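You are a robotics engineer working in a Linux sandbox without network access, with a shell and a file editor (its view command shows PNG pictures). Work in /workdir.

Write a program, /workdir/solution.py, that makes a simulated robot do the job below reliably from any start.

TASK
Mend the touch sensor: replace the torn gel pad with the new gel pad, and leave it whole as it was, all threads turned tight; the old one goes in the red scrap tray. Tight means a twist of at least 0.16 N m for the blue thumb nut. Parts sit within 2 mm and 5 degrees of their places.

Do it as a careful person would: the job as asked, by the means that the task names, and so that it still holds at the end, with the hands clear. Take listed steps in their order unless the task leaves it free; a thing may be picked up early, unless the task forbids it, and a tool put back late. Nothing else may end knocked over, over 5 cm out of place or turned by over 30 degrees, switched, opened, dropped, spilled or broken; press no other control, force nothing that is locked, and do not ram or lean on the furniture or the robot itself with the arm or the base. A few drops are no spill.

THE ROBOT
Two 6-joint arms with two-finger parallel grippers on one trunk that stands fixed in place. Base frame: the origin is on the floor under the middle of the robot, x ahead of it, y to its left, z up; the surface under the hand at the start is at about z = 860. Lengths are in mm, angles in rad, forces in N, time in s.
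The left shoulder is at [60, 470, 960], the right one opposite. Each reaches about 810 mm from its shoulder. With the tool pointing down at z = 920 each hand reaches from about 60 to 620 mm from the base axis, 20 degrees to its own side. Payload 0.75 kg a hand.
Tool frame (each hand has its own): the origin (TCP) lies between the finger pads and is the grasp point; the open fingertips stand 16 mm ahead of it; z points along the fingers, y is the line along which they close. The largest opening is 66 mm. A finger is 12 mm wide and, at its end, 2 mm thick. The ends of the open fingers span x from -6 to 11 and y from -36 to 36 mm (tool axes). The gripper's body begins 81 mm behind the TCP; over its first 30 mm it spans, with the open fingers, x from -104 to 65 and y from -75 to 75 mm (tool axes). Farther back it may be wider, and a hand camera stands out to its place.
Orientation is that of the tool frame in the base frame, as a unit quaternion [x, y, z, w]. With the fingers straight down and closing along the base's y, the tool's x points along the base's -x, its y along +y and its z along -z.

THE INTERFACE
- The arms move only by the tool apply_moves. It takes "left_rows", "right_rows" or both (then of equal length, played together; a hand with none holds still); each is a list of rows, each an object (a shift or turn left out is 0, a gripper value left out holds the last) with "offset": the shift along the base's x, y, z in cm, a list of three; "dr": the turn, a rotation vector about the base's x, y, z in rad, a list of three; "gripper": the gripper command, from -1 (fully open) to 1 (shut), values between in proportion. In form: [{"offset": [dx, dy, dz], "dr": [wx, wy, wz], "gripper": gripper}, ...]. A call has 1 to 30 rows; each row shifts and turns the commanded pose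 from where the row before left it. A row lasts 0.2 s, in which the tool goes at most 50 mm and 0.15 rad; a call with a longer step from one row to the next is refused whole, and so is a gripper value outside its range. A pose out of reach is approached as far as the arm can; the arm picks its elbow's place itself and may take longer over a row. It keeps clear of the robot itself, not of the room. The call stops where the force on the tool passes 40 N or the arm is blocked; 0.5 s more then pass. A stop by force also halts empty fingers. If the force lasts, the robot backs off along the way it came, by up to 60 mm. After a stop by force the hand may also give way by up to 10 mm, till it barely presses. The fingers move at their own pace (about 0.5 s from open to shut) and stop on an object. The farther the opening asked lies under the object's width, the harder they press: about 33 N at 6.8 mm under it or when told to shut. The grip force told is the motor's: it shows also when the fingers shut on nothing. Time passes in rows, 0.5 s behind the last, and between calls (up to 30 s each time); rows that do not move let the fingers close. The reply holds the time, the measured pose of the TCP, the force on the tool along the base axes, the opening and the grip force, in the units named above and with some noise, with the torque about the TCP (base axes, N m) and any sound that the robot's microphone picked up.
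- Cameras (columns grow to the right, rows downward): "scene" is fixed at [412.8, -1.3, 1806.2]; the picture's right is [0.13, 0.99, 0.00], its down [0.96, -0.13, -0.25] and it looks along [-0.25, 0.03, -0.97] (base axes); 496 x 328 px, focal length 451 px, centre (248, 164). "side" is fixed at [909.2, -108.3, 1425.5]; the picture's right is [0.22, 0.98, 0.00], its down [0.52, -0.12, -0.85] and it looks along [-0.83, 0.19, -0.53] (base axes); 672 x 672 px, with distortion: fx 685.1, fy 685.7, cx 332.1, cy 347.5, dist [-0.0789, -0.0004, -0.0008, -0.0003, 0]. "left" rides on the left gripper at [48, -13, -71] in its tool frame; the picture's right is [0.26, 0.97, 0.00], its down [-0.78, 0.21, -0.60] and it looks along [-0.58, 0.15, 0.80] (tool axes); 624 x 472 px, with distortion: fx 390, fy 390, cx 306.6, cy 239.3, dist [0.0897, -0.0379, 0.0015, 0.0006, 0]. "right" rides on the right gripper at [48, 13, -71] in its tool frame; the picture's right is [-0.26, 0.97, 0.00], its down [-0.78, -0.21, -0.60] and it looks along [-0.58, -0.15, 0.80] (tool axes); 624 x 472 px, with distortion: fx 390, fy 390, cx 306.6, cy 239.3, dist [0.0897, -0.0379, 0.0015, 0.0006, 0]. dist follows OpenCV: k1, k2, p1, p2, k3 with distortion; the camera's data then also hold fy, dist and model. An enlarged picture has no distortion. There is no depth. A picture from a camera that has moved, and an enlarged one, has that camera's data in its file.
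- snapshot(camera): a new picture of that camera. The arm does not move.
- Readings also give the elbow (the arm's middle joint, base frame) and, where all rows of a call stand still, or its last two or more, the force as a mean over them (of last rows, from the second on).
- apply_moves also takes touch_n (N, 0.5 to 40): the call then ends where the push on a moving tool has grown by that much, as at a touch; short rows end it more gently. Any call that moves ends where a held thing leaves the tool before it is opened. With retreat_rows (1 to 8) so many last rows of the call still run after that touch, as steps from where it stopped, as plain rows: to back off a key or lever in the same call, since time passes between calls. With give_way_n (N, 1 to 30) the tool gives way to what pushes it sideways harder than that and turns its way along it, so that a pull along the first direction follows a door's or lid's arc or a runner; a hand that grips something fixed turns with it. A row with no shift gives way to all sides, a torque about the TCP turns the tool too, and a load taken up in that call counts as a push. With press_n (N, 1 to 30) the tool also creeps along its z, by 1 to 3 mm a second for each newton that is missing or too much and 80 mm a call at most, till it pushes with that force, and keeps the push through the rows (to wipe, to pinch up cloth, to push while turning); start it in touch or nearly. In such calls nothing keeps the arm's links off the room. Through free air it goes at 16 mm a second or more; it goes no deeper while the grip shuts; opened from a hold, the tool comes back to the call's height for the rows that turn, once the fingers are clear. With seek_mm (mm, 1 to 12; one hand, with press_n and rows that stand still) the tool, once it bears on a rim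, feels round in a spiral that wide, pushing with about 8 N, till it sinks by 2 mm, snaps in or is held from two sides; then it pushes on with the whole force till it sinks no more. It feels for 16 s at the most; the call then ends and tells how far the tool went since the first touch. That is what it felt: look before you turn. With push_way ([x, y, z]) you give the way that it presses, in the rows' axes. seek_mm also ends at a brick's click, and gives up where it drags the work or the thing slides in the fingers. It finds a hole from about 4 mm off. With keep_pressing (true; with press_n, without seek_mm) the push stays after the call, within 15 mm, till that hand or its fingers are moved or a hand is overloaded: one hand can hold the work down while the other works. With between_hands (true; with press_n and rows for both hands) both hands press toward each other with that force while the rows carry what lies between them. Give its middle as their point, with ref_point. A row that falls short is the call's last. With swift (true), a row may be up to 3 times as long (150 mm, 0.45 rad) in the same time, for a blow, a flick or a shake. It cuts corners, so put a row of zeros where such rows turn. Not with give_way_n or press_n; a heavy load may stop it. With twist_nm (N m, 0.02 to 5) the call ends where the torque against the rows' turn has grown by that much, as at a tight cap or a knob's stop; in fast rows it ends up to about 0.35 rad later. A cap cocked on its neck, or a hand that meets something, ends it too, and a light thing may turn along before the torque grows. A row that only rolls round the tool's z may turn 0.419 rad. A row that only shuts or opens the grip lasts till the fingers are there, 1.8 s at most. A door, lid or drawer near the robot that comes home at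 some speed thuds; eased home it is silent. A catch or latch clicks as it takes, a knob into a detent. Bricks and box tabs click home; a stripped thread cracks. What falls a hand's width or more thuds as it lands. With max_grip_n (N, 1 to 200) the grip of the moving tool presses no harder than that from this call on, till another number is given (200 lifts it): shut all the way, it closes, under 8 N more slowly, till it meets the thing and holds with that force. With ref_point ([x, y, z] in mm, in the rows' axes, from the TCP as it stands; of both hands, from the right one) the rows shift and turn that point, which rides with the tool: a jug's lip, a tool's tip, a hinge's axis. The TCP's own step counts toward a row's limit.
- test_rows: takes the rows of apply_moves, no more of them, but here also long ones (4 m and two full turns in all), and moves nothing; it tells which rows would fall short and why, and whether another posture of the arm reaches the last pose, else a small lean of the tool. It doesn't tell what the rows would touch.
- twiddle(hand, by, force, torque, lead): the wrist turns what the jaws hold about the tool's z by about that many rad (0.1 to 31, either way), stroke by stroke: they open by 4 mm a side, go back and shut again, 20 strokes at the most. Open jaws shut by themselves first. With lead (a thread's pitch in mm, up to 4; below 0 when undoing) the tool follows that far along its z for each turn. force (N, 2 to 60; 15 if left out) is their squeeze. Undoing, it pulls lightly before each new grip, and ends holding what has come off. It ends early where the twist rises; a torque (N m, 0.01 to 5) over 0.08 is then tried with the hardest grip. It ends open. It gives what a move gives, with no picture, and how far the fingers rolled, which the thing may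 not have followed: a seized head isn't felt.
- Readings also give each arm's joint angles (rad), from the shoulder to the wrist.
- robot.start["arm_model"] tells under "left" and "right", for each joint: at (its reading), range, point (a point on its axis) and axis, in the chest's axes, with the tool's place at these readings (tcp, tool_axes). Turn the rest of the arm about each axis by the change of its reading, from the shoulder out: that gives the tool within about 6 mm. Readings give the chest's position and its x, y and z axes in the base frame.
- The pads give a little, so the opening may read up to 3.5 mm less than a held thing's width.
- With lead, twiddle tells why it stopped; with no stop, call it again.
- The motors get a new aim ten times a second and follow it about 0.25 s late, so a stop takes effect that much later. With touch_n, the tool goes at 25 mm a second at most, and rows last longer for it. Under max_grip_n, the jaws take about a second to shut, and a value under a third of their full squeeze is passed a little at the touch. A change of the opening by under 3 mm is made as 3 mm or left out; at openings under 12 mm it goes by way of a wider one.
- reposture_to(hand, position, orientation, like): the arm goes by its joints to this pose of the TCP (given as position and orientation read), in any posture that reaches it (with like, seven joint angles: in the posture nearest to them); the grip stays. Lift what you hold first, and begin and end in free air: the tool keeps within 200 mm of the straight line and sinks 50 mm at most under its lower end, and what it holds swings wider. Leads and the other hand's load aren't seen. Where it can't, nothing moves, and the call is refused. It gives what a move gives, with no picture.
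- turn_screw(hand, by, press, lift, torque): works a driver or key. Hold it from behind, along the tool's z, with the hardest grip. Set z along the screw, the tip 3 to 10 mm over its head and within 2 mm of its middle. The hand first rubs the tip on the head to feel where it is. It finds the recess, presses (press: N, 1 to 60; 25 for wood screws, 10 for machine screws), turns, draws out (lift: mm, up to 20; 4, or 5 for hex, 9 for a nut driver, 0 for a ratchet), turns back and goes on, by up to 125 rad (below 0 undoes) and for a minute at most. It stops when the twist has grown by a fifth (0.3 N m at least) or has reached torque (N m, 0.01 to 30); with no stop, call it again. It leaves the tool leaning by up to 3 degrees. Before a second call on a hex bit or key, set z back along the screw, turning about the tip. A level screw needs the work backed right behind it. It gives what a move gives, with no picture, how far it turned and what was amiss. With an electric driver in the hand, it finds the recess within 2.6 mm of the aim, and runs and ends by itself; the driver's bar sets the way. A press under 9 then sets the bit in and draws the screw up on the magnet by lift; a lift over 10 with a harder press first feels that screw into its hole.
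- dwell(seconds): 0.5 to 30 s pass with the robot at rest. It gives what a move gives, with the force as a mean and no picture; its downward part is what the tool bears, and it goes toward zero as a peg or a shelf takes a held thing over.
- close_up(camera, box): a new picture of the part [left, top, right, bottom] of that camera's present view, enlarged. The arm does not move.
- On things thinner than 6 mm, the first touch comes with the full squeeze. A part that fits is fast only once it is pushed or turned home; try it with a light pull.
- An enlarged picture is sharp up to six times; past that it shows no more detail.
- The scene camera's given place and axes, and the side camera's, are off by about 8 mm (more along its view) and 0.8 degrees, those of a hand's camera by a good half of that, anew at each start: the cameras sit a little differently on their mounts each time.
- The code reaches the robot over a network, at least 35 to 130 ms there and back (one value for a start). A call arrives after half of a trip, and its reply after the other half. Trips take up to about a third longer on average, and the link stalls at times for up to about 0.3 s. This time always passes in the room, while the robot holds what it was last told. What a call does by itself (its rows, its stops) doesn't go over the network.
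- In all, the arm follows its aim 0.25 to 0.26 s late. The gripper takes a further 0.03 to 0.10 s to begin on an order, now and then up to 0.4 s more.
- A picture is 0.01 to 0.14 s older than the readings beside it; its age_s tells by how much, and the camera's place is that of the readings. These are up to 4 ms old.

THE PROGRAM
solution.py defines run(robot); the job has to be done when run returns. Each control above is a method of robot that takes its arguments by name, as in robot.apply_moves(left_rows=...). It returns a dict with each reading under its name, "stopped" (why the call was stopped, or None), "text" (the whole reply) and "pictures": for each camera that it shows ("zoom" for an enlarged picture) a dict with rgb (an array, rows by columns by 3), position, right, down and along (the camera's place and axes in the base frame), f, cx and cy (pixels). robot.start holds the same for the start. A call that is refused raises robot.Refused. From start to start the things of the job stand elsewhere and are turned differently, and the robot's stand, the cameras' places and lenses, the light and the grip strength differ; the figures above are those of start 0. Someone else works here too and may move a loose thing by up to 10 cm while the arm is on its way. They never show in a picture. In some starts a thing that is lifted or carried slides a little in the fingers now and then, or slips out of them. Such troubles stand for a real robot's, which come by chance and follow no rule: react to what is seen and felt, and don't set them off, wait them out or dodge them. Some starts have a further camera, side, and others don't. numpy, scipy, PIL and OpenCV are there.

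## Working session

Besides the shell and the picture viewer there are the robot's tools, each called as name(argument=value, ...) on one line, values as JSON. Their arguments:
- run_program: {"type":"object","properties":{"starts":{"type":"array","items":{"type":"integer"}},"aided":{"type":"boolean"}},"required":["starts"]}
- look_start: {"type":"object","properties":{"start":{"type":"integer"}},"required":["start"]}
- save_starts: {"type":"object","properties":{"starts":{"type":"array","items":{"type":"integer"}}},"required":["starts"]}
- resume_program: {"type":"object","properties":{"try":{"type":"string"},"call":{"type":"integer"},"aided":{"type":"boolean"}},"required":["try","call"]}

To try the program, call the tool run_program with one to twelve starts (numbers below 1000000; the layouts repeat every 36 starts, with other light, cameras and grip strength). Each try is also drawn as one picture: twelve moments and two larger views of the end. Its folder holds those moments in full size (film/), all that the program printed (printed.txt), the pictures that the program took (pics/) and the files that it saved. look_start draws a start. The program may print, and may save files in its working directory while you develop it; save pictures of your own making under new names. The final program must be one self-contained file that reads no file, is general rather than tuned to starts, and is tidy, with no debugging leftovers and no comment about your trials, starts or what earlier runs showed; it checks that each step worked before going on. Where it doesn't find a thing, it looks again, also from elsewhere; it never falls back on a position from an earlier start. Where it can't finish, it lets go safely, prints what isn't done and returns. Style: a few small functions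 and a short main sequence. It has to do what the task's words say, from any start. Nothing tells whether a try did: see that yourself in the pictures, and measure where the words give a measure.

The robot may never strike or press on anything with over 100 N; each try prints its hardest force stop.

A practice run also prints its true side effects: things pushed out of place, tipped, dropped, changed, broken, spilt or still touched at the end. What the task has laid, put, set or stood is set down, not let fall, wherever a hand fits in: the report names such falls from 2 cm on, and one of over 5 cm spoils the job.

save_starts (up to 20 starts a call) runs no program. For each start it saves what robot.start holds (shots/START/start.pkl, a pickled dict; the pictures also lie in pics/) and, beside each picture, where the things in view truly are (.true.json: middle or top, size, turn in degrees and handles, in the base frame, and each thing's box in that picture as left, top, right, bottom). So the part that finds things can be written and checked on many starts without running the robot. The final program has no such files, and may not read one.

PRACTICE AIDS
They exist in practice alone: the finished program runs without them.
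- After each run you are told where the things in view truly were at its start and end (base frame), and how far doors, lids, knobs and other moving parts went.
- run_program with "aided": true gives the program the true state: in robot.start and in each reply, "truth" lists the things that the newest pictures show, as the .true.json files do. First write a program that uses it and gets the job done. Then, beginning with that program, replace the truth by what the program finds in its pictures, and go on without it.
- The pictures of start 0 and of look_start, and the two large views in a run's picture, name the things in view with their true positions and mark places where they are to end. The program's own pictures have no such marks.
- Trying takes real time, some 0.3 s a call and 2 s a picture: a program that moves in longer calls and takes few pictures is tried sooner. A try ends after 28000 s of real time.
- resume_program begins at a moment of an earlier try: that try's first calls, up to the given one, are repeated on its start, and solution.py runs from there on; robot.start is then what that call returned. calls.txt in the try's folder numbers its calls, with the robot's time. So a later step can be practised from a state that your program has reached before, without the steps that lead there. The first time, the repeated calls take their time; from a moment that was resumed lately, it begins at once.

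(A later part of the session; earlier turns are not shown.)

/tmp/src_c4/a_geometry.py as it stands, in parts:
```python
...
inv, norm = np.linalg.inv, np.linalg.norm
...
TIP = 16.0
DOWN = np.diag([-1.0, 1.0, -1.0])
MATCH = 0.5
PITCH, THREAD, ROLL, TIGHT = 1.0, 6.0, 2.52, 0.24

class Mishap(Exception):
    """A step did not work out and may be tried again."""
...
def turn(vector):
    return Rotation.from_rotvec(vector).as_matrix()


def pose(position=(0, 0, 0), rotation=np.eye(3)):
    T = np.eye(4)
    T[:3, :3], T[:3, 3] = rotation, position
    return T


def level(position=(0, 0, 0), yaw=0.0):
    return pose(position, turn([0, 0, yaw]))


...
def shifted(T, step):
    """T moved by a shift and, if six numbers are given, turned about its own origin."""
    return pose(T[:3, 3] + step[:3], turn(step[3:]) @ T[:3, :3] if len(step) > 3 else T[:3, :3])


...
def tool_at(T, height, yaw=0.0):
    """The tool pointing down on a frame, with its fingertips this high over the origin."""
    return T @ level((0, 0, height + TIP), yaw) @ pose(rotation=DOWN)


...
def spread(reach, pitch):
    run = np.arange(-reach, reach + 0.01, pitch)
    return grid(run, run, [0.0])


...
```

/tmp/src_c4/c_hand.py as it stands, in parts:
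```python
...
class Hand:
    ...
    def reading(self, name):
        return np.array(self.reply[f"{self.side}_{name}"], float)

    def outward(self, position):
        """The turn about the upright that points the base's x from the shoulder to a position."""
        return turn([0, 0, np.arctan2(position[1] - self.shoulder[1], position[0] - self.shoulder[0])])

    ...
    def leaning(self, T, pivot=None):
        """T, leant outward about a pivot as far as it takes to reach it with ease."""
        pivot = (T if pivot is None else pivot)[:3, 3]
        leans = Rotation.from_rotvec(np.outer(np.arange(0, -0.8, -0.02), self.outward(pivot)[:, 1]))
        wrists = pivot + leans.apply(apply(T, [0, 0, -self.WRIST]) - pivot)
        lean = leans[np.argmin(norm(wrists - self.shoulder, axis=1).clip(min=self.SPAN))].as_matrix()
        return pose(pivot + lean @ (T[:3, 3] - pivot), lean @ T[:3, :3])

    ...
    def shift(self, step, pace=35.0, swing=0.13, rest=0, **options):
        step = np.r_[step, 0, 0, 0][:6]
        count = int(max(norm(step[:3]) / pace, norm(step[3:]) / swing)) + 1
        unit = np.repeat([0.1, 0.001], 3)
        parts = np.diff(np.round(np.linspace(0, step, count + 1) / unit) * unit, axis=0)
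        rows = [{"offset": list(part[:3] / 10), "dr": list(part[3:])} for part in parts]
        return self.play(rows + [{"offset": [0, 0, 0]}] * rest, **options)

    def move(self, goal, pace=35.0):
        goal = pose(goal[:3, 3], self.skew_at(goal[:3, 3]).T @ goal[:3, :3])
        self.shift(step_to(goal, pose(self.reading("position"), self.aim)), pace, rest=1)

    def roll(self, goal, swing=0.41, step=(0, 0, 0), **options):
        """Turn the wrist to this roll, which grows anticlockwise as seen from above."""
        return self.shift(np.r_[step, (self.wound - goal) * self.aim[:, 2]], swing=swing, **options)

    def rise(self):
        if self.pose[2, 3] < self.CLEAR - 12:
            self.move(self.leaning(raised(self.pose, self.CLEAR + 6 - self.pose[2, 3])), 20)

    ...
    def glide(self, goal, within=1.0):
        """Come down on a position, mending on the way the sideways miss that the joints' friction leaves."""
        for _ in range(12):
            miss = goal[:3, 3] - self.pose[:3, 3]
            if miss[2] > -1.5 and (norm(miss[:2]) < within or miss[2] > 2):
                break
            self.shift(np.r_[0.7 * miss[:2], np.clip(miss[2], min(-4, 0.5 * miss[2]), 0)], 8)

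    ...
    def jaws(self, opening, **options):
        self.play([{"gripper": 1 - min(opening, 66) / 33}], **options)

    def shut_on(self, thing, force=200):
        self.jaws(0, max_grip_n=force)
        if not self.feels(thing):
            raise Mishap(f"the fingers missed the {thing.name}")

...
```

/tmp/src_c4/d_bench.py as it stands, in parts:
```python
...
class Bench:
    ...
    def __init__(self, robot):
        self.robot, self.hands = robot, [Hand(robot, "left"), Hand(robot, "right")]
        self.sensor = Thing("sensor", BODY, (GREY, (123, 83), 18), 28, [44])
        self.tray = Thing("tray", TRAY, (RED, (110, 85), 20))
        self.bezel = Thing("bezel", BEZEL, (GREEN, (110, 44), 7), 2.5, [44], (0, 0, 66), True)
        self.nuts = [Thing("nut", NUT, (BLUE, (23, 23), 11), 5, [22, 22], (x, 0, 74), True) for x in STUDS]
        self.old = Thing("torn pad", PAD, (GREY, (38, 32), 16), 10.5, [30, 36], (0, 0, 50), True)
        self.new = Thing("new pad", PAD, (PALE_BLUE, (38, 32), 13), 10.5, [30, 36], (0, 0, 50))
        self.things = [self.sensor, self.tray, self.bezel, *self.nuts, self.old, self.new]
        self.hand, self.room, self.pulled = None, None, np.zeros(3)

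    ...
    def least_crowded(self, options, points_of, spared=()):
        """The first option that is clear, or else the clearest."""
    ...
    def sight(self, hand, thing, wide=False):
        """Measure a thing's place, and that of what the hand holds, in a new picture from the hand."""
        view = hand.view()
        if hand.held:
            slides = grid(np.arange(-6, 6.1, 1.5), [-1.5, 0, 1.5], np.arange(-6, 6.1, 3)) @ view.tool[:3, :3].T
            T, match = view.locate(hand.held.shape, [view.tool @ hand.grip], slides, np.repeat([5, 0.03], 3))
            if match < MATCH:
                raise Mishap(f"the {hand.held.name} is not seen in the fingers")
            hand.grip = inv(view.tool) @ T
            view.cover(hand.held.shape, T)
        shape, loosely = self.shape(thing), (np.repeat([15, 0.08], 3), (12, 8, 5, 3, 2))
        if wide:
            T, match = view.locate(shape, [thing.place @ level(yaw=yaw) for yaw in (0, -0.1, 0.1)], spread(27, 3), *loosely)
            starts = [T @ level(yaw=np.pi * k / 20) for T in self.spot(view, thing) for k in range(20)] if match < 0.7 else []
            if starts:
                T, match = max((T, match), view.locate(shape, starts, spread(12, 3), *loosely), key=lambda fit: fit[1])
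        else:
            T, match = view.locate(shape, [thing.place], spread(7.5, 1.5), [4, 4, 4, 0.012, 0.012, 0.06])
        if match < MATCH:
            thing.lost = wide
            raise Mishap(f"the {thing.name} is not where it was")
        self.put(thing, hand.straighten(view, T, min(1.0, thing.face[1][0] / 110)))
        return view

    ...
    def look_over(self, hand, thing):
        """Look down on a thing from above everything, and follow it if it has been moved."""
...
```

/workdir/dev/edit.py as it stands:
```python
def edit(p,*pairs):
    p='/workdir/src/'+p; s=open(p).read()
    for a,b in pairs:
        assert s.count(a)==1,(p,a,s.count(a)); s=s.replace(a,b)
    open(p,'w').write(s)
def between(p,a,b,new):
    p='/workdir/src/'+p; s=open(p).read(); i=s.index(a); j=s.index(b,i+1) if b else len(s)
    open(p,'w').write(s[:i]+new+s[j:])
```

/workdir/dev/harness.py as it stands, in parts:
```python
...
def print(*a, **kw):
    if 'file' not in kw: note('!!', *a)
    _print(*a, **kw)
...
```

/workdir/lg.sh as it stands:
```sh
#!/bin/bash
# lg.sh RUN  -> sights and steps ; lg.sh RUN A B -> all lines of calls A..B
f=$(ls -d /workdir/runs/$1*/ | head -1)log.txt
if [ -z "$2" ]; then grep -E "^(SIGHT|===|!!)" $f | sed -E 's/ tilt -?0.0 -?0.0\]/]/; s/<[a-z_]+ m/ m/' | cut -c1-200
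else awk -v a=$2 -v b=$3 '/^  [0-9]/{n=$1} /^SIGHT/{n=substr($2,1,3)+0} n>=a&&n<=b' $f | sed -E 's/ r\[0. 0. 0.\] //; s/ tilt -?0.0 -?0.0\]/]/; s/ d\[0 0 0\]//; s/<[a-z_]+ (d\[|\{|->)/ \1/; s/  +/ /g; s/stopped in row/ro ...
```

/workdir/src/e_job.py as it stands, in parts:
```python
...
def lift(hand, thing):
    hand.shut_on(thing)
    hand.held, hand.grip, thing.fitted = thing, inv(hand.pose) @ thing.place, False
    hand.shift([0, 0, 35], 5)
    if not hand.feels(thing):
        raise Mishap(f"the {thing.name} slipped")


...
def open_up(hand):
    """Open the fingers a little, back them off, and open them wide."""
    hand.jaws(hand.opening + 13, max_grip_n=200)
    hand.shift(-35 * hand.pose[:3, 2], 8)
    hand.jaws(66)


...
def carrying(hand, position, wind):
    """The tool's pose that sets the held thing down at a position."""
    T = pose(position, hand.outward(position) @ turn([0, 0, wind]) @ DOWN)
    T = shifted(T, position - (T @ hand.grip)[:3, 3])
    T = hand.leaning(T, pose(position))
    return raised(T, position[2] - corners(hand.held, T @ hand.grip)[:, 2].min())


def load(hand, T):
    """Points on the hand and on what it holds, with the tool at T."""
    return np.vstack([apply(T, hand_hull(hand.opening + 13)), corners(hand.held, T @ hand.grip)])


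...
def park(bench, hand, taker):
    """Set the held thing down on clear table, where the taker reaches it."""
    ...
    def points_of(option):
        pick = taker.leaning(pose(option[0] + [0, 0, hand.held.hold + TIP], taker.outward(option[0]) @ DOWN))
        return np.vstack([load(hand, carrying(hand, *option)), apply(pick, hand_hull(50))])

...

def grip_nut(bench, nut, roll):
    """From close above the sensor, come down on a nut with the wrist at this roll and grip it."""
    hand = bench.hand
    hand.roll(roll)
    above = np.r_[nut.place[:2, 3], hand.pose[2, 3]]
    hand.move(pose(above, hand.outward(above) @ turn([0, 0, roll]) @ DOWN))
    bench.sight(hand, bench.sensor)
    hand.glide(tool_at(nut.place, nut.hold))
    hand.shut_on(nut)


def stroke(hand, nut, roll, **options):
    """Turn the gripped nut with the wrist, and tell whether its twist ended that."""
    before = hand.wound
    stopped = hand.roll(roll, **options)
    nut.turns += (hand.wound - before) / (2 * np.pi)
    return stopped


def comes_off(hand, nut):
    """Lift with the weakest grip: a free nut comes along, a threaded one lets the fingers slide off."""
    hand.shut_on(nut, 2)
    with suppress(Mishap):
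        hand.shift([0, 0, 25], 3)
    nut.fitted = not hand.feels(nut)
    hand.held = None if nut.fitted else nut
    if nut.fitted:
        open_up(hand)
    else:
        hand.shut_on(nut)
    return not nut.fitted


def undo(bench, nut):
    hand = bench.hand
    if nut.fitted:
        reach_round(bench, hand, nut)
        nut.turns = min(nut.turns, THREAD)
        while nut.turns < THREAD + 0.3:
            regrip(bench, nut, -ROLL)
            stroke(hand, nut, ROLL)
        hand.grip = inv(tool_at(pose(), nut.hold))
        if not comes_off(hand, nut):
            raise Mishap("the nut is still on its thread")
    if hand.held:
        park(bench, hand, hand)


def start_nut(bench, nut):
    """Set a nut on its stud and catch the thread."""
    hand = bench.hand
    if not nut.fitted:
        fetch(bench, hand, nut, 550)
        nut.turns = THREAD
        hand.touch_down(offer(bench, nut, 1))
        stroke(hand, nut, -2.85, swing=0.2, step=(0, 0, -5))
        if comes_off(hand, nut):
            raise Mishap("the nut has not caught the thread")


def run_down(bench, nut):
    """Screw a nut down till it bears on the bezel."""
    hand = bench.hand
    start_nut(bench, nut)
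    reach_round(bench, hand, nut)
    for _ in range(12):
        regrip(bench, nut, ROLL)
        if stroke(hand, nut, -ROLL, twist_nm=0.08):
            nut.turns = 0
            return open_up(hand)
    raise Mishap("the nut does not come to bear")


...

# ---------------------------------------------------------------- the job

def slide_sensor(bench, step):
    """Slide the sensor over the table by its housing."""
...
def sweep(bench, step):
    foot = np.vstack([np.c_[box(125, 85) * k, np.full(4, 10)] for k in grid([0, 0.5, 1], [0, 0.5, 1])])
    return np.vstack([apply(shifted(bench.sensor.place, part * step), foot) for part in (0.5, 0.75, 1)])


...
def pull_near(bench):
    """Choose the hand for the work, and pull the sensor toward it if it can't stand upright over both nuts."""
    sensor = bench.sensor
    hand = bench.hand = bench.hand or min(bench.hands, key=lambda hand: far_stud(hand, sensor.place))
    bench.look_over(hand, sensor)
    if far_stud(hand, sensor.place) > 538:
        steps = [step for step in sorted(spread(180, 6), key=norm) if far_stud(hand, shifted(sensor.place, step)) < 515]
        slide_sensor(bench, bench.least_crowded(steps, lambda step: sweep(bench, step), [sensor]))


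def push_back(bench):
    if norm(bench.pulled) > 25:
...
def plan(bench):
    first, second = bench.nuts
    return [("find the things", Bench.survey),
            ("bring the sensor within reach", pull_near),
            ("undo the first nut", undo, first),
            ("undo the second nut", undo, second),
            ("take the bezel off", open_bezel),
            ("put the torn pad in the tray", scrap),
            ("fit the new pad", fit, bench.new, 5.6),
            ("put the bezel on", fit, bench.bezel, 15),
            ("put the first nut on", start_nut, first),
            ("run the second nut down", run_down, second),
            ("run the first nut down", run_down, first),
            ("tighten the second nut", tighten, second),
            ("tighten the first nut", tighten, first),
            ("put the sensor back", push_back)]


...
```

```bash
cd /workdir; ./lg.sh 022_start0 394 445 175 | grep -v "^ truth" ; grep -A1 "^SIGHT" runs/022_start0/log.txt | grep -v "^--" | sed -E 's/gel pad.*//; s/ tilt -?0.0 -?0.0\]/]/; s/<[a-z_<A-Z]+ m/ m/' | paste - - | cut -c1-200
```

```text
 394 t536 l move<EXTRA d[ 0. 0. -20.] r[ 1.8 1.3 -0.1] -> p[298.5 72.8 121.6] z[1.5 4.2] q0.63 f[-1.1 -0.5 2.2] tz0.00 w34.8 g0.1 
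 395 t536 l jaws<EXTRA -> p[298.5 72.8 121.4] z[1.5 4.2] q0.63 f[ 1. -0.8 1.9] tz0.00 w34.8 g0.1 
 396 t538 l roll<grip_nut d[0. 0. 0.] r[ -4.8 -5.8 108.2] -> p[299.1 72. 110.5] z[1.3 3.6] q2.51 f[ 3.3 -5.8 1.3] tz0.00 w34.8 g0.0 
 397 t539 l move<grip_nut d[42.7 27.9 0. ] r[-0.9 0.2 7.8] -> p[344.2 100.9 109.5] z[0.7 3. ] q2.53 f[ 3.9 -4.8 0.9] tz0.01 w34.8 g0.1 
SIGHT 398_sensor grip_nut<visit<EXTRA m [0.79] [320.2 63.4 -2.8 yaw 67.3] moved [-4.9 3. -1.3] skew [-3.6 -0.7 0. ]
 399 t540 l glide<grip_nut d[ -5.2 1.5 -13.9] -> p[338.3 102.8 95.2] z[0.7 3.2] q2.54 f[ 5.3 -5.3 0.6] tz-0.01 w34.8 g0.1 
 400 t541 l glide<grip_nut d[-1.1 0.2 -6.8] -> p[337.7 103.2 89.9] z[0.9 3. ] q2.55 f[ 4.7 -5.3 1.1] tz-0.02 w34.8 g0.0 
 401 t542 l glide<grip_nut d[-0.7 -0.1 -4.1] -> p[336.8 103.2 86.5] z[0.8 2.9] q2.55 f[ 4. -4.9 2.1] tz-0.02 w34.8 g0.0 
 402 t542 l glide<grip_nut d[-0.1 -0.1 -4. ] -> p[336. 103.5 82.5] z[0.8 2.9] q2.55 f[ 3.9 -5. 0.5] tz-0.02 w34.8 g0.0 
 403 t544 l jaws<shut_on<grip_nut{'max_grip_n': 200} -> p[337.6 104.4 82.3] z[0.8 2.9] q2.55 f[ 2.6 -2.9 -0.2] tz0.00 w19.8 g32.9 
 404 t547 l roll<stroke d[0. 0. 0.] r[ 10. 13. -290.] -> p[333.6 105.7 82.7] z[1.8 4.1] q-2.49 f[-1.4 1.7 1.3] tz0.02 w19.8 g33.1 
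!! nut1 5.45 w19.8 tz 0.02 -> 4.65 z945 yaw-156 bez930/0 s[317.0, 65.0] -107.0
 406 t548 l jaws<visit<EXTRA -> p[334.2 103.9 82.5] z[2.1 3.6] q-2.50 f[ 1.5 -4. 0. ] tz0.02 w34.8 g0.1 
 407 t549 l visit<EXTRA d[ 0. 0. 33.] -> p[334.5 103.8 108.2] z[1.8 4. ] q-2.50 f[ 1. -0.6 -2.5] tz0.00 w34.8 g0.0 
 408 t552 l roll<grip_nut d[0. 0. 0.] r[-10.1 -12.8 287.5] -> p[334.6 101.7 114.1] z[0.4 3.1] q2.50 f[ 3.6 -4.6 0.4] tz0.05 w34.8 g0.0 
 409 t554 l move<grip_nut d[-31. -78. 0.] r[ 0. -0.6 -6.1] -> p[302.8 26.1 120.2] z[1.7 1.8] q2.53 f[-3.3 6.8 -1.9] tz-0.02 w34.8 g0.0 
SIGHT 410_sensor grip_nut<visit<EXTRA m [0.7] [320.4 63.6 -1.9 yaw 70.2] moved [0.3 0.2 0.8] skew [-3.8 0.2 0. ]
 411 t555 l glide<grip_nut d[ 2.2 -2.1 -18.8] -> p[304.9 22.5 106.1] z[2. 1.6] q2.53 f[ 0.3 -1.2 1.7] tz-0.01 w34.8 g0.1 
 412 t556 l glide<grip_nut d[ 0.7 0.4 -11.8] -> p[304.9 22.4 95.7] z[2. 1.4] q2.53 f[-0.1 -0.1 2.1] tz-0.04 w34.8 g0.0 
 413 t557 l glide<grip_nut d[ 0.7 0.5 -6.6] -> p[305.9 23.2 88.4] z[2. 1.4] q2.53 f[ 0.6 -1. 2.1] tz-0.02 w34.8 g0.1 
 414 t557 l glide<grip_nut d[ 0. -0.1 -4. ] -> p[305.8 22.8 84.5] z[2. 1.4] q2.53 f[0.8 0.3 1.9] tz0.03 w34.8 g0.0 
 415 t558 l glide<grip_nut d[ 0.1 0.2 -2. ] -> p[306. 23.6 80.9] z[1.9 1.7] q2.53 f[ 0.5 -1.5 2.4] tz0.00 w34.8 g0.0 
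 416 t559 l jaws<shut_on<grip_nut{'max_grip_n': 200} -> p[307.1 23.8 80.6] z[2. 1.6] q2.53 f[-0.8 1.6 4. ] tz0.00 w21.2 g32.7 
 417 t562 l roll<stroke d[0. 0. 0.] r[ 14.2 11.6 -289. ] -> p[306.2 23.1 80. ] z[3.5 2.5] q-2.50 f[ 0. -1.5 8.3] tz0.05 w21.0 g33.1 
!! nut0 5.43 w21.2 tz 0.05 -> 4.63 z945 yaw-146 bez930/0 s[316.0, 65.0] -108.0
 419 t563 l jaws<visit<EXTRA -> p[306.6 23.1 77.4] z[3.4 2.4] q-2.50 f[ 0.8 -2.6 1.3] tz0.02 w35.0 g0.0 
 420 t565 l visit<EXTRA d[ 0. 0. 33.] -> p[305.9 24.6 100.3] z[3. 3.2] q-2.51 f[-2. 2.2 -2.8] tz0.00 w35.0 g0.0 
 421 t568 l roll<grip_nut d[0. 0. 0.] r[-14.1 -11.6 287.7] -> p[306.7 22.4 100. ] z[1.2 3.2] q2.50 f[ 5.2 -9. 1.6] tz0.01 w35.0 g0.1 
 422 t569 l move<grip_nut d[28.3 81.6 0. ] r[-0.7 -0.7 9.5] -> p[335.1 104. 103.2] z[1.5 2.5] q2.54 f[ 3.9 -5.8 1.2] tz-0.03 w35.0 g0.1 
SIGHT 423_sensor grip_nut<visit<EXTRA m [0.72] [315.6 65.7 -1.5 yaw 68.4] moved [-4.8 2.2 0.4] skew [-4.1 -0.2 0. ]
 424 t570 l glide<grip_nut d[ -2.5 1.2 -10.5] -> p[333.7 106. 93. ] z[1.5 2.5] q2.55 f[ 4.9 -6.1 0.4] tz-0.02 w35.0 g0.0 
 425 t571 l glide<grip_nut d[-1.6 -0.2 -5.4] -> p[332.8 106.8 88.1] z[1.5 2.5] q2.55 f[ 4. -5.8 0.3] tz0.00 w35.0 g0.1 
 426 t572 l glide<grip_nut d[-0.9 -0.7 -4. ] -> p[331.5 106.7 84.1] z[1.6 2.4] q2.55 f[ 3.2 -5.8 0.3] tz-0.02 w35.0 g0.2 
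 427 t572 l glide<grip_nut d[ 0. -0.7 -2. ] -> p[331.7 106.4 83.8] z[1.7 2.4] q2.56 f[ 3.7 -4.4 0.7] tz0.03 w35.0 g0.1 
 428 t573 l glide<grip_nut d[-0.2 -0.5 -1.7] -> p[331.1 105.8 82.9] z[1.8 2.3] q2.56 f[ 3.6 -5.5 0.4] tz0.02 w35.0 g0.0 
 429 t574 l jaws<shut_on<grip_nut{'max_grip_n': 200} -> p[332.6 106.6 82.7] z[2.2 2.4] q2.56 f[ 5. -5. 2.2] tz0.03 w21.2 g33.0 
 430 t577 l roll<stroke d[0. 0. 0.] r[ 16. 10.3 -290.4] -> p[330.4 107.8 82.2] z[3.2 3.3] q-2.50 f[ 1.2 -2.3 3.4] tz0.07 w21.2 g33.1 
!! nut1 4.65 w21.2 tz 0.07 -> 3.85 z944 yaw-88 bez930/0 s[314.0, 67.0] -106.0
 432 t578 l jaws<visit<EXTRA -> p[329.6 106.2 82.2] z[3. 2.7] q-2.51 f[ 1.6 -2.9 -0.4] tz0.00 w35.2 g0.0 
 433 t580 l visit<EXTRA d[ 0. 0. 33.] -> p[330.4 105.1 109.2] z[2.7 3.3] q-2.51 f[ 0.5 0. -2.9] tz-0.01 w35.2 g0.0 
 434 t583 l roll<grip_nut d[0. 0. 0.] r[-15.9 -10.3 287.7] -> p[329.7 103. 113.7] z[1.5 2.4] q2.50 f[ 4.5 -6. 0.9] tz0.01 w35.2 g0.1 
 435 t584 l move<grip_nut d[-29.9 -77.2 0. ] r[ 0.4 -0.1 -5.8] -> p[299.9 28.6 120.1] z[2.4 2.1] q2.54 f[-3. 6.4 -2.8] tz-0.01 w35.2 g0.1 
SIGHT 436_sensor grip_nut<visit<EXTRA m [0.65] [317.1 66.3 -2.6 yaw 71.4] moved [ 1.5 0.6 -1.1] skew [-4.4 0.3 0. ]
 437 t586 l glide<grip_nut d[ 2.4 -2.1 -19.5] -> p[302.1 23.9 105.2] z[2.7 1.8] q2.54 f[0.7 0.1 2. ] tz0.00 w35.2 g0.0 
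 438 t587 l glide<grip_nut d[ 0.9 1.2 -12.1] -> p[303.1 25.3 91.8] z[2.6 1.9] q2.54 f[ 0.9 -0.9 1.6] tz-0.01 w35.2 g0.0 
 439 t588 l glide<grip_nut d[ 0.2 0.2 -5.4] -> p[303. 25.8 86.1] z[2.6 1.9] q2.54 f[ 1.2 -1.3 1.3] tz0.04 w35.2 g0.0 
 440 t588 l glide<grip_nut d[ 0.3 -0.1 -4. ] -> p[303.1 26.5 81.4] z[2.6 1.9] q2.54 f[ 1.8 -1.7 2.3] tz0.02 w35.2 g0.0 
 441 t589 l jaws<shut_on<grip_nut{'max_grip_n': 200} -> p[305.6 27. 80.8] z[2.8 1.7] q2.54 f[ 1.3 -1.2 6. ] tz-0.06 w19.8 g32.7 
 442 t592 l roll<stroke d[0. 0. 0.] r[ 17.8 10.7 -288.9] -> p[300. 26.3 80. ] z[3.6 2.6] q-2.50 f[-1.6 -1.1 8. ] tz0.04 w20.0 g32.9 
!! nut0 4.63 w19.8 tz 0.04 -> 3.83 z944 yaw-73 bez930/0 s[312.0, 67.0] -108.0
 444 t594 l jaws<visit<EXTRA -> p[302.7 25.7 79.8] z[3.9 2.1] q-2.50 f[ 1.2 -2.2 2.1] tz0.05 w34.8 g0.0 
 445 t595 l visit<EXTRA d[ 0. 0. 33.] -> p[302.6 26.5 105.2] z[3.6 2.8] q-2.51 f[-2.1 3.4 -2.4] tz-0.01 w34.8 g0.0 
SIGHT 393_sensor look_over m [0.84] [325.1 60.3 -1.5 yaw 67.1] moved [ 5.1 -3.4 -2.1] skew [-3.1 -0.8 -0. ]	   truth sensor bo [320.0, 62.0, 900.0] -110.0 0; 
SIGHT 398_sensor grip_nut m [0.79] [320.2 63.4 -2.8 yaw 67.3] moved [-4.9  3.  -1.3] skew [-3.6 -0.7  0. ]	   truth sensor bo [320.0, 62.0, 900.0] -110.0 0; 
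SIGHT 410_sensor grip_nut m [0.7] [320.4 63.6 -1.9 yaw 70.2] moved [0.3 0.2 0.8] skew [-3.8  0.2  0. ]	   truth sensor bo [317.0, 65.0, 900.0] -107.0 0; 
SIGHT 423_sensor grip_nut m [0.72] [315.6 65.7 -1.5 yaw 68.4] moved [-4.8  2.2  0.4] skew [-4.1 -0.2  0. ]	   truth sensor bo [316.0, 65.0, 900.0] -108.0 0; 
SIGHT 436_sensor grip_nut m [0.65] [317.1 66.3 -2.6 yaw 71.4] moved [ 1.5  0.6 -1.1] skew [-4.4  0.3  0. ]	   truth sensor bo [314.0, 67.0, 900.0] -106.0 0; 
SIGHT 448_sensor grip_nut m [0.7] [311.7 68.0 -2.0 yaw 67.9] moved [-5.4  1.7  0.6] skew [-3.7 -0.9 -0. ]	   truth sensor bo [312.0, 67.0, 900.0] -108.0 0; 
SIGHT 461_sensor grip_nut m [0.74] [314.3 66.8 -3.9 yaw 68.7] moved [ 2.6 -1.2 -1.9] skew [-4.4 -0.   0. ]	   truth sensor bo [312.0, 68.0, 900.0] -108.0 0; 
SIGHT 474_sensor grip_nut m [0.7] [308.7 68.9 -2.1 yaw 65.6] moved [-5.6  2.1  1.8] skew [-3.7 -1.  -0. ]	   truth sensor bo [309.0, 68.0, 900.0] -111.0 0; 
SIGHT 486_sensor grip_nut m [0.67] [311.8 67.9 -1.6 yaw 68.6] moved [ 3.  -1.   0.5] skew [-3.7  0.   0. ]	   truth sensor bo [308.0, 70.0, 900.0] -109.0 0; 
SIGHT 499_sensor grip_nut m [0.65] [306.5 71.0 -1.5 yaw 66.8] moved [-5.3  3.   0.1] skew [-4.3 -0.1  0. ]	   truth sensor bo [307.0, 70.0, 900.0] -109.0 0; 
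SIGHT 513_sensor grip_nut m [0.66] [308.6 70.1 -2.9 yaw 69.3] moved [ 2.1 -0.9 -1.4] skew [-5.   0.1  0. ]	   truth sensor bo [306.0, 72.0, 900.0] -107.0 0; 
SIGHT 526_sensor grip_nut m [0.7] [303.1 72.6 -0.8 yaw 66.7] moved [-5.4  2.6  2.1] skew [-4.2  0.3  0. ]	   truth sensor bo [304.0, 72.0, 900.0] -110.0 0; 
SIGHT 539_sensor grip_nut m [0.72] [305.7 72.8 -1.6 yaw 69.1] moved [ 2.6  0.2 -0.8] skew [-4.   0.8  0.1]	   truth sensor bo [303.0, 74.0, 900.0] -108.0 0; 
SIGHT 551_sensor grip_nut m [0.7] [300.7 74.7 -1.0 yaw 67.7] moved [-5.   1.8  0.6] skew [-4.1  0.6  0. ]	   truth sensor bo [302.0, 73.0, 900.0] -109.0 0; 
SIGHT 564_sensor grip_nut m [0.73] [302.3 75.3 -1.5 yaw 70.7] moved [ 1.5  0.7 -0.5] skew [-4.1  1.1  0.1]	   truth sensor bo [300.0, 76.0, 900.0] -106.0 0; 
SIGHT 577_sensor grip_nut m [0.61] [302.7 74.2 -1.9 yaw 68.6] moved [ 0.4 -1.1 -0.4] skew [-3.9  0.1  0. ]	   truth sensor bo [297.0, 76.0, 900.0] -109.0 0; 
SIGHT 594_sensor grip_nut m [0.63] [298.1 77.4 -2.2 yaw 67.8] moved [-4.6  3.2 -0.3] skew [-3.8  0.5  0. ]	   truth sensor bo [297.0, 76.0, 900.0] -109.0 0; 
SIGHT 611_sensor grip_nut m [0.73] [303.2 73.5 -2.3 yaw 67.6] moved [ 5.2 -3.9 -0.1] skew [-3.9 -0.   0. ]	   truth sensor bo [298.0, 76.0, 900.0] -110.0 0; 
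SIGHT 626_sensor grip_nut m [0.7] [298.9 76.5 -1.6 yaw 66.9] moved [-4.3  3.   0.6] skew [-4.3 -0.   0. ]	   truth sensor bo [298.0, 76.0, 900.0] -109.0 0; 
SIGHT 642_sensor grip_nut m [0.69] [303.4 73.1 -1.9 yaw 67.8] moved [ 4.5 -3.4 -0.2] skew [-3.8  0.1  0. ]	   truth sensor bo [298.0, 76.0, 900.0] -109.0 0; 
SIGHT 663_sensor grip_nut m [0.79] [299.6 76.2 -2.7 yaw 67.4] moved [-3.8  3.  -0.9] skew [-3.7  0.1  0. ]	   truth sensor bo [298.0, 76.0, 900.0] -109.0 0; 
```

```bash
cd /workdir; python3 - <<'EOF'
import sys; sys.path.insert(0,'dev')
from edit import *
edit('a_geometry.py',('PITCH, THREAD, ROLL, TIGHT = 1.0, 6.0, 2.52, 0.24','PITCH, THREAD, ROLL, TIGHT = 1.0, 6.0, 2.52, 0.28'))
edit('c_hand.py',('''    def roll(self, goal, swing=0.41, step=(0, 0, 0), **options):''','''    def upright(self, position, wind):
        return pose(position, self.outward(position) @ turn([0, 0, wind]) @ DOWN)

    def roll(self, goal, swing=0.41, step=(0, 0, 0), **options):'''),
('''    def rise(self):''','''    def back_off(self, height):
        """Lift the tool to this height at least; the joints' friction swallows part of each lift."""
        for _ in range(3):
            if self.pose[2, 3] < height:
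                self.shift([0, 0, height + 12 - self.pose[2, 3]], 10)

    def rise(self):'''))
edit('d_bench.py',('self.hand, self.room, self.pulled = None, None, np.zeros(3)','self.hand, self.room, self.home, self.pulled = None, None, None, np.zeros(3)'),
('spread(7.5, 1.5), [4, 4, 4','spread(12, 1.5), [4, 4, 4'))
edit('e_job.py',('    T = pose(position, hand.outward(position) @ turn([0, 0, wind]) @ DOWN)\n','    T = hand.upright(position, wind)\n'),
("taker.leaning(pose(option[0] + [0, 0, hand.held.hold + TIP], taker.outward(option[0]) @ DOWN))","taker.leaning(taker.upright(option[0] + [0, 0, hand.held.hold + TIP], 0))"),
('''        slide_sensor(bench, bench.least_crowded(steps, lambda step: sweep(bench, step), [sensor]))
''','''        slide_sensor(bench, bench.least_crowded(steps, lambda step: sweep(bench, step), [sensor]))
        bench.look_over(hand, sensor)
    bench.home = sensor.place
'''),
('''            ("bring the sensor within reach", pull_near),
''',''),
('''            ("run the second nut down", run_down, second),
            ("run the first nut down", run_down, first),
            ("tighten the second nut", tighten, second),
            ("tighten the first nut", tighten, first),
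''','''            ("put the second nut on", start_nut, second),
            ("run the nuts down", run_down),
            ("tighten the nuts", tighten),
'''))
between('e_job.py','def grip_nut(','def comes_off(','''def grip_nut(bench, nut, roll):
    """Take a new grip on a fitted nut, with the wrist at this roll; the aim leans against the sensor's creep."""
    hand, hover = bench.hand, nut.place[2, 3] + TIP + 24
    hand.jaws(35)
    hand.back_off(hover)
    hand.roll(roll)
    hand.move(hand.upright(np.r_[nut.place[:2, 3], min(hand.pose[2, 3], hover + 15)], roll))
    bench.sight(hand, bench.sensor)
    creep = (bench.sensor.place - bench.home)[:3, 3] * [1, 1, 0]
    hand.glide(shifted(tool_at(nut.place, nut.hold), -(creep / 4).clip(-2, 2)))
    hand.shut_on(nut)


def stroke(hand, nut, roll, **options):
    """Turn the gripped nut with the wrist, and tell whether its twist ended that."""
    before = hand.wound
    try:
        return hand.roll(roll, **options)
    finally:
        nut.turns += (hand.wound - before) / (2 * np.pi)


''')
between('e_job.py','def undo(','def start_nut(','''def undo(bench, nut):
    if nut.fitted:
        pull_near(bench)
        nut.turns = min(nut.turns, THREAD)
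        while nut.turns < THREAD + 0.3:
            grip_nut(bench, nut, -ROLL)
            stroke(bench.hand, nut, ROLL)
        bench.hand.grip = inv(tool_at(pose(), nut.hold))
        if not comes_off(bench.hand, nut):
            raise Mishap("the nut is still on its thread")
    if bench.hand.held:
        park(bench, bench.hand, bench.hand)


''')
between('e_job.py','def run_down(','# ---------------------------------------------------------------- the job','''def run_down(bench):
    """Screw the nuts down by turns, so that the bezel stays level."""
    pull_near(bench)
    while (nut := max(bench.nuts, key=lambda nut: nut.turns)).turns > 0.1:
        grip_nut(bench, nut, ROLL)
        if stroke(bench.hand, nut, max(-ROLL, ROLL - 2 * np.pi * nut.turns), twist_nm=TIGHT / 2):
            nut.turns = 0
    open_up(bench.hand)


def tighten(bench):
    """Turn the nuts on by turns, till one after the other has stopped the wrist with the full twist."""
    pull_near(bench)
    stops = []
    while stops[-2:] != [True, True]:
        if len(stops) == 8:
            raise Mishap("the nuts do not come tight")
        nut = bench.nuts[len(stops) % 2]
        grip_nut(bench, nut, 1.0)
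        stops.append(stroke(bench.hand, nut, -1.0, swing=0.075, twist_nm=TIGHT))
    open_up(bench.hand)


''')
EOF
cat > dev/x_loosen.py <<'EOF'
def probe(bench, nut):
    hand = bench.hand; grip_nut(bench, nut, 0); out = []; q0 = hand.wound
    for k in range(6):
        hand.roll(q0 + .09 * (k + 1), swing=.1, rest=2); out.append(f"{hand.reading('wrist_torque')[2]:.2f}")
    print('LOOSEN', ' '.join(out), 'grip', hand.reading('finger_force')); open_up(hand)
def EXTRA(bench):
    if all(n.fitted and n.turns < .5 for n in bench.nuts) and bench.new.fitted:
        for n in bench.nuts: probe(bench, n)
EOF
./build.sh None None dev/x_loosen.py
```

```text
1096 solution.py
```

```bash
cd /workdir; cat > dev/table.py <<'EOF'
import json,glob,numpy as np,pickle
for k in range(36):
    t=json.load(open(glob.glob(f'/workdir/shots/{k}/pics/*scene.true.json')[0])); t=t if isinstance(t,list) else t.get('things',t)
    g=lambda n:[np.array(x.get('centre',x.get('middle',x.get('top')))[:2]) for x in t if x['name']==n]
    S={'L':np.array([60,470]),'R':np.array([60,-470])}
    nuts=g('blue thumb nut')
    if not nuts: print(k,'hidden'); continue
    far={h:max(np.linalg.norm(n-s) for n in nuts) for h,s in S.items()}; h=min(far,key=far.get)
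    d=lambda n:(' '.join(f"{np.linalg.norm(g(n)[0]-s):.0f}" for s in S.values()) if g(n) else '?')
    print(k,h,f"far {far[h]:.0f} pad {d('gel pad')} tray {d('scrap tray')}", end=' | ' if k%2==0 else '\n')
EOF
python3 dev/table.py
```

```text
0 L far 514 pad 414 790 tray 706 364 | 1 L far 492 pad 316 833 tray 624 526
2 L far 556 pad 393 759 tray 639 463 | 3 L far 557 pad 417 802 tray 620 484
4 L far 530 pad 447 594 tray 660 446 | 5 L far 469 pad 476 918 tray ?
6 R far 562 pad 475 743 tray 779 471 | 7 L far 593 pad 475 714 tray 700 365
8 R far 547 pad 483 705 tray 766 395 | 9 L far 454 pad 357 776 tray 570 477
10 L far 556 pad 456 701 tray 696 397 | 11 L far 536 pad 494 760 tray 692 460
12 L far 517 pad 371 845 tray 628 649 | 13 L far 565 pad 471 841 tray 664 524
14 R far 576 pad 550 659 tray 827 422 | 15 L far 516 pad 372 803 tray 591 496
16 L far 567 pad 483 825 tray 650 527 | 17 L far 571 pad 459 738 tray 745 421
18 L far 565 pad 448 690 tray 716 355 | 19 L far 493 pad 386 935 tray 658 571
20 L far 601 pad 482 765 tray 687 524 | 21 L far 611 pad 475 750 tray 721 491
22 L far 545 pad 379 714 tray 706 451 | 23 L far 542 pad 402 885 tray 678 445
24 L far 527 pad 397 846 tray 627 619 | 25 L far 561 pad 518 706 tray 740 411
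26 L far 397 pad 288 877 tray ? | 27 L far 548 pad 584 593 tray 707 473
28 R far 539 pad 358 760 tray 724 389 | 29 L far 513 pad 386 816 tray 590 564
30 L far 481 pad 282 869 tray ? | 31 L far 417 pad 427 847 tray ?
32 L far 465 pad 322 727 tray ? | 33 L far 457 pad 377 901 tray 588 522
34 L far 367 pad 633 561 tray ? | 35 L far 458 pad 278 796 tray ?
```

run_program(starts=[21,6])

```text
start 21: the program ran to its end; ended at 990 s after 734 calls; force stops 0; side effects: none; picture: runs/023_start21/film.png
truly, at the start (base frame, mm): sensor body middle [441.0, 47.0, 900.0], turned -67.0 degrees; gel pad middle [436.0, 179.0, 873.0], turned 114.0 degrees; bezel middle [441.0, 47.0, 930.0], turned -67.0 degrees; blue thumb nut middle [425.0, 86.0, 940.0], turned -67.0 degrees; blue thumb nut middle [458.0, 7.0, 940.0], turned -67.0 degrees; torn gel pad middle [441.0, 47.0, 923.0], turned -67.0 degrees; red scrap tray top [431.0, -148.0, 864.0], turned -119.0 degrees; scrap tray middle [431.0, -148.0, 873.0], turned -119.0 degrees; rubber stamp middle [640.0, 150.0, 899.0], turned -82.0 degrees; kitchen scale tare button middle [607.0, -92.0, 879.0], slid to -0.0 (shut 0.0, open 2.0); ink pad middle [640.0, 290.0, 866.0], turned -94.0 degrees
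truly, at the end (base frame, mm): sensor body middle [412.0, 67.0, 900.0], turned -69.0 degrees; gel pad middle [411.0, 67.0, 923.0], turned 111.0 degrees; bezel middle [411.0, 68.0, 930.0], turned -69.0 degrees; blue thumb nut middle [396.0, 107.0, 940.0], turned -40.0 degrees; blue thumb nut middle [427.0, 27.0, 940.0], turned -50.0 degrees; torn gel pad middle [431.0, -144.0, 877.0], turned -143.0 degrees; red scrap tray top [431.0, -148.0, 864.0], turned -119.0 degrees; rubber stamp middle [640.0, 150.0, 899.0], turned -82.0 degrees; scrap tray middle [431.0, -148.0, 873.0], turned -119.0 degrees; kitchen scale tare button middle [607.0, -92.0, 879.0], slid to -0.0 (shut 0.0, open 2.0); ink pad middle [640.0, 290.0, 866.0], turned -94.0 degrees; kitchen scale middle [695.0, -40.0, 869.0], turned -92.0 degrees; spray head middle [593.0, -636.0, 988.0], turned -90.0 degrees; pen pot middle [795.0, 160.0, 909.0], turned -90.0 degrees; spray bottle middle [593.0, -650.0, 959.0], turned -90.0 degrees
truly, parts that move: kitchen scale tare button slides from 0 (shut) to 2 (open) mm: -0 at the start, -0 to -0 on the way, -0 at the end; stapler arm turns from 0 (shut) to 9 (open) degrees: -0 at the start, -0 to -0 on the way, -0 at the end
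The sensor is mended.
LOOSEN -0.31 -0.30 -0.28 -0.28 -0.24 -0.20 grip 32.6
Traceback (most recent call last):
  File "solution.py", line 1086, in run
    EXTRA(bench)
    ~~~~~^^^^^^^
  File "solution.py", line 1096, in EXTRA
    for n in bench.nuts: probe(bench, n)
                         ~~~~~^^^^^^^^^^
  File "solution.py", line 1090, in probe
    hand = bench.hand; grip_nut(bench, nut, 0); out = []; q0 = hand.wound
                       ~~~~~~~~^^^^^^^^^^^^^^^
  File "solution.py", line 788, in grip_nut
    bench.sight(hand, bench.sensor)
    ~~~~~~~~~~~^^^^^^^^^^^^^^^^^^^^
  File "solution.py", line 1035, in sight
    try: return _sight(self, hand, thing, *a, **kw)
                ~~~~~~^^^^^^^^^^^^^^^^^^^^^^^^^^^^^
  File "solution.py", line 609, in sight
    raise Mishap(f"the {thing.name} is not where it was")
<run_path>.Mishap: the sensor is not where it was

start 6: the program ran to its end; ended at 674 s after 493 calls; force stops 0; side effects: none; picture: runs/023_start6/film.png
truly, at the start (base frame, mm): sensor body middle [390.0, -42.0, 900.0], turned -67.0 degrees; gel pad middle [431.0, 174.0, 873.0], turned -23.0 degrees; bezel middle [390.0, -42.0, 930.0], turned -67.0 degrees; blue thumb nut middle [373.0, -3.0, 940.0], turned -67.0 degrees; blue thumb nut middle [406.0, -82.0, 940.0], turned -67.0 degrees; torn gel pad middle [390.0, -42.0, 923.0], turned -67.0 degrees; red scrap tray top [449.0, -205.0, 864.0], turned -67.0 degrees; scrap tray middle [449.0, -205.0, 873.0], turned -67.0 degrees; rubber stamp middle [590.0, 50.0, 899.0], turned -82.0 degrees; ink pad middle [590.0, 190.0, 866.0], turned -94.0 degrees; kitchen scale tare button middle [557.0, -192.0, 879.0], slid to -0.0 (shut 0.0, open 2.0)
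truly, at the end (base frame, mm): sensor body middle [344.0, -88.0, 900.0], turned -61.0 degrees; gel pad middle [463.0, -311.0, 873.0], turned 27.0 degrees; bezel middle [377.0, -313.0, 864.0], turned -105.0 degrees; blue thumb nut middle [346.0, -262.0, 866.0], turned -142.0 degrees; blue thumb nut middle [357.0, -214.0, 866.0], turned -113.0 degrees; torn gel pad middle [443.0, -199.0, 877.0], turned -142.0 degrees; red scrap tray top [449.0, -205.0, 864.0], turned -67.0 degrees; spray head middle [543.0, -736.0, 988.0], turned -90.0 degrees; stapler arm middle [601.0, 380.0, 901.0], turned to -0.0 degrees (shut 0.0, open 9.0); scrap tray middle [449.0, -205.0, 873.0], turned -67.0 degrees; spray bottle middle [543.0, -750.0, 959.0], turned -90.0 degrees
truly, parts that move: kitchen scale tare button slides from 0 (shut) to 2 (open) mm: -0 at the start, -0 to -0 on the way, -0 at the end; stapler arm turns from 0 (shut) to 9 (open) degrees: -0 at the start, -0 to -0 on the way, -0 at the end
Trouble: the new pad does not go in
Trouble: the new pad does not go in
Trouble: the new pad does not go in
Trouble: the new pad does not go in
Trouble: the new pad does not go in
Not done: fit the new pad
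```

```bash
cd /workdir; ./lg.sh 023_start6 | grep -v grip_nut | sed -E 's/ skew \[([^]]*)\]/ sk[\1]/; s/  +/ /g' | cut -c1-185; ./lg.sh 023_start21 | grep -E "grip_nut" | sed -E 's/.* m \[([0-9.]+)\].*/\1/' | tr '\n' ' '; ./lg.sh 023_start6 | grep -E "grip_nut" | sed -E 's/.* m \[([0-9.]+)\].*/\1/' | tr '\n' ' '
```

```text
=== STEP 0 find the things (call 0)
=== STEP 1 undo the first nut (call 5)
SIGHT 007_sensor look_over<pull_near m [1.0, 0.97] [389.7 -44.0 1.2 yaw 111.3] moved [-12.2 -20.3 1.2] sk[-2.2 -0.5 0. ]
SIGHT 010_sensor look_over<reach_round m [0.94] [389.8 -43.9 1.1 yaw 111.3] moved [ 0.2 0.2 -0.1] sk[-2.1 -0.6 -0. ]
SIGHT 014_sensor reach_round<slide_sensor m [0.96] [389.9 -43.5 1.9 yaw 111.1] moved [0.1 0.4 0.8] sk[-1.2 0.2 0. ]
SIGHT 031_sensor look_over<pull_near m [0.97] [356.4 -82.5 1.0 yaw 110.5] moved [-0.5 -0.5 -0.9] sk[-2. -0.6 -0. ]
SIGHT 139_nut set_down<park m [1.0] [356.5 -215.4 0.9 yaw 40.7] moved [ 0.5 0.6 -0.4] sk[-2.3 0. 0. ]
=== STEP 2 undo the second nut (call 139)
SIGHT 143_sensor look_over<pull_near m [0.82] [355.0 -85.0 1.8 yaw 107.5] moved [-0.5 -1.2 0. ] sk[-2. -1.2 -0. ]
SIGHT 244_nut set_down<park m [1.0] [344.4 -263.1 0.5 yaw 36.9] moved [0.2 0.4 0.2] sk[-1.9 0.2 0. ]
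=== STEP 3 take the bezel off (call 244)
SIGHT 248_sensor look_over<reach_round m [0.88] [347.2 -86.6 2.0 yaw 115.9] moved [3.4 0.3 0.5] sk[-2.6 -1.1 -0. ]
SIGHT 252_sensor reach_round<take m [0.86] [346.6 -86.1 1.9 yaw 115.6] moved [-0.7 0.5 -0.1] sk[-1.7 -0.1 0. ]
SIGHT 271_bezel set_down<park m [0.96] [376.3 -313.0 0.3 yaw 72.5] moved [-2.6 -1. -0.6] sk[-2.3 -0.4 -0. ]
=== STEP 4 put the torn pad in the tray (call 271)
SIGHT 276_sensor look_over<reach_round m [0.86] [345.1 -87.8 1.8 yaw 116.0] moved [-1.5 -1.7 -0.1] sk[-2.2 -0.2 0. ]
SIGHT 280_sensor reach_round<take m [0.88] [345.2 -86.9 1.6 yaw 115.8] moved [ 0.1 1. -0.1] sk[-1.1 0.5 0. ]
SIGHT 292_tray look_over<scrap m [0.82, 0.84] [442.2 -199.9 2.8 yaw 110.6] moved [-17.6 -15.8 2.8] sk[1.8 0.6 0. ] grip [ 1.2 -0.3 25.8] tilt [-0.7 1.4]
SIGHT 301_torn_pad set_down<scrap m [0.94] [440.2 -198.9 5.2 yaw 35.3] moved [-1.5 1.8 -0.8] sk[1.2 0.4 0. ]
=== STEP 5 fit the new pad (call 301)
SIGHT 307_new_pad look_over<reach_round m [1.0, 1.0] [424.2 168.7 4.0 yaw 156.1] moved [-15.3 -22.9 4. ] sk[1.1 0.1 0. ]
SIGHT 311_new_pad reach_round<take m [0.99] [426.9 173.2 1.7 yaw 157.3] moved [ 2.7 4.5 -2.3] sk[1.3 0.1 0. ]
SIGHT 330_new_pad set_down<park m [0.95] [344.7 33.1 2.6 yaw 123.9] moved [-0.1 -1.4 -0.6] sk[ 1.9 0.3 -0. ]
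SIGHT 335_new_pad look_over<reach_round m [0.99] [343.1 31.9 1.7 yaw 122.2] moved [-1.5 -1.2 -0.9] sk[0.2 0.2 0. ]
SIGHT 339_new_pad reach_round<take m [0.91] [346.4 32.5 0.9 yaw 122.3] moved [ 3.3 0.6 -0.8] sk[-0.2 0.1 0. ]
SIGHT 352_sensor look_over<offer m [0.83, 0.91] [345.8 -87.1 1.4 yaw 115.9] moved [ 0.6 -0.3 -0.2] sk[-1.8 -0.3 0. ] grip [-1.3 -0.6 19.5] tilt [-0.8 4.2]
SIGHT 356_sensor offer<fit m [0.76, 0.92] [344.4 -86.5 1.4 yaw 115.7] moved [-1.5 0.6 0. ] sk[-2.5 0.5 0. ] grip [-1.4 -0.5 19.3] tilt [0.2 4.2]
SIGHT 361_sensor offer<fit m [0.75, 0.97] [344.6 -86.5 1.0 yaw 115.7] moved [ 0.3 -0. -0.4] sk[-2.5 0.4 0. ] grip [-1.4 -0.5 19.4] tilt [0.2 4.2]
!! Trouble: the new pad does not go in
SIGHT 375_sensor look_over<offer m [0.84, 0.93] [345.1 -86.2 1.1 yaw 116.0] moved [0.5 0.3 0. ] sk[-1.5 -0.6 0. ] grip [-1.3 -0.5 19.6] tilt [-0.8 3.3]
SIGHT 379_sensor offer<fit m [0.78, 0.92] [344.0 -86.8 1.3 yaw 116.0] moved [-1.1 -0.6 0.2] sk[-2.4 0.4 0. ] grip [-1.4 -0.4 19.4] tilt [0.3 3.2]
SIGHT 384_sensor offer<fit m [0.75, 0.95] [344.3 -86.6 1.2 yaw 115.9] moved [ 0.3 0.2 -0.1] sk[-2.5 0.4 0. ] grip [-1.4 -0.4 19.5] tilt [0.4 3.2]
!! Trouble: the new pad does not go in
SIGHT 398_sensor look_over<offer m [0.78, 0.92] [345.3 -86.6 1.4 yaw 116.4] moved [0.9 0. 0.2] sk[-1.5 -0.7 0. ] grip [-1.1 -0.3 19.6] tilt [-1.4 2.5]
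SIGHT 402_sensor offer<fit m [0.76, 0.93] [343.7 -87.7 0.6 yaw 116.4] moved [-1.6 -1.1 -0.8] sk[-2.4 0.4 0. ] grip [-1.2 -0.3 19.4] tilt [-0.5 2.7]
SIGHT 409_sensor offer<fit m [0.73, 0.95] [344.0 -87.2 1.2 yaw 116.3] moved [0.3 0.5 0.6] sk[-2.5 0.4 0. ] grip [-1.2 -0.3 19.5] tilt [-0.3 2.5]
!! Trouble: the new pad does not go in
SIGHT 429_sensor look_over<offer m [0.81, 0.94] [344.7 -87.2 1.5 yaw 116.8] moved [0.7 0. 0.2] sk[-1.5 -0.7 0. ] grip [-1.1 -0.2 19.5] tilt [-1.5 2. ]
SIGHT 433_sensor offer<fit m [0.77, 0.92] [343.3 -87.5 1.3 yaw 116.8] moved [-1.3 -0.3 -0.1] sk[-2.4 0.5 0. ] grip [-1.2 -0.2 19.5] tilt [-0.3 2.2]
SIGHT 445_sensor offer<fit m [0.77, 0.94] [343.6 -87.5 1.4 yaw 116.7] moved [ 0.3 -0. 0. ] sk[-2.5 0.4 0. ] grip [-1.2 -0.2 19.4] tilt [-0.3 2.2]
!! Trouble: the new pad does not go in
SIGHT 459_sensor look_over<offer m [0.82, 0.91] [344.5 -87.4 1.7 yaw 117.1] moved [0.8 0.1 0.3] sk[-1.3 -0.7 0. ] grip [-1.1 -0.2 19.6] tilt [-1.4 1.7]
SIGHT 463_sensor offer<fit m [0.76, 0.92] [343.2 -88.0 1.3 yaw 117.1] moved [-1.3 -0.6 -0.3] sk[-2.5 0.4 0. ] grip [-1.2 -0.2 19.6] tilt [-0.4 1.9]
SIGHT 468_sensor offer<fit m [0.75, 0.96] [343.4 -88.1 1.2 yaw 117.1] moved [ 0.2 -0.1 -0.1] sk[-2.5 0.4 0. ] grip [-1.2 -0.2 19.5] tilt [-0.3 1.9]
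!! Trouble: the new pad does not go in
!! Not done: fit the new pad
=== END (call 479)
SIGHT 491_new_pad set_down<park m [0.99] [462.1 -312.1 1.1 yaw -155.2] moved [-0. -1. -0.9] sk[-2.2 0.2 0. ]
0.86 0.72 0.73 0.73 0.75 0.76 0.78 0.8 0.91 0.87 0.9 0.89 0.88 0.87 0.86 0.86 0.82 0.69 0.77 0.65 0.69 0.63 0.67 0.65 0.71 0.66 0.7 0.65 0.69 0.65 0.6 0.73 0.8 0.37 0.88 0.81 0.82 0.89 0.9 0.83 0.83 0.81 0.88 0.85 0.9 0.91 0.93 0.93 0.84 0.86 
```

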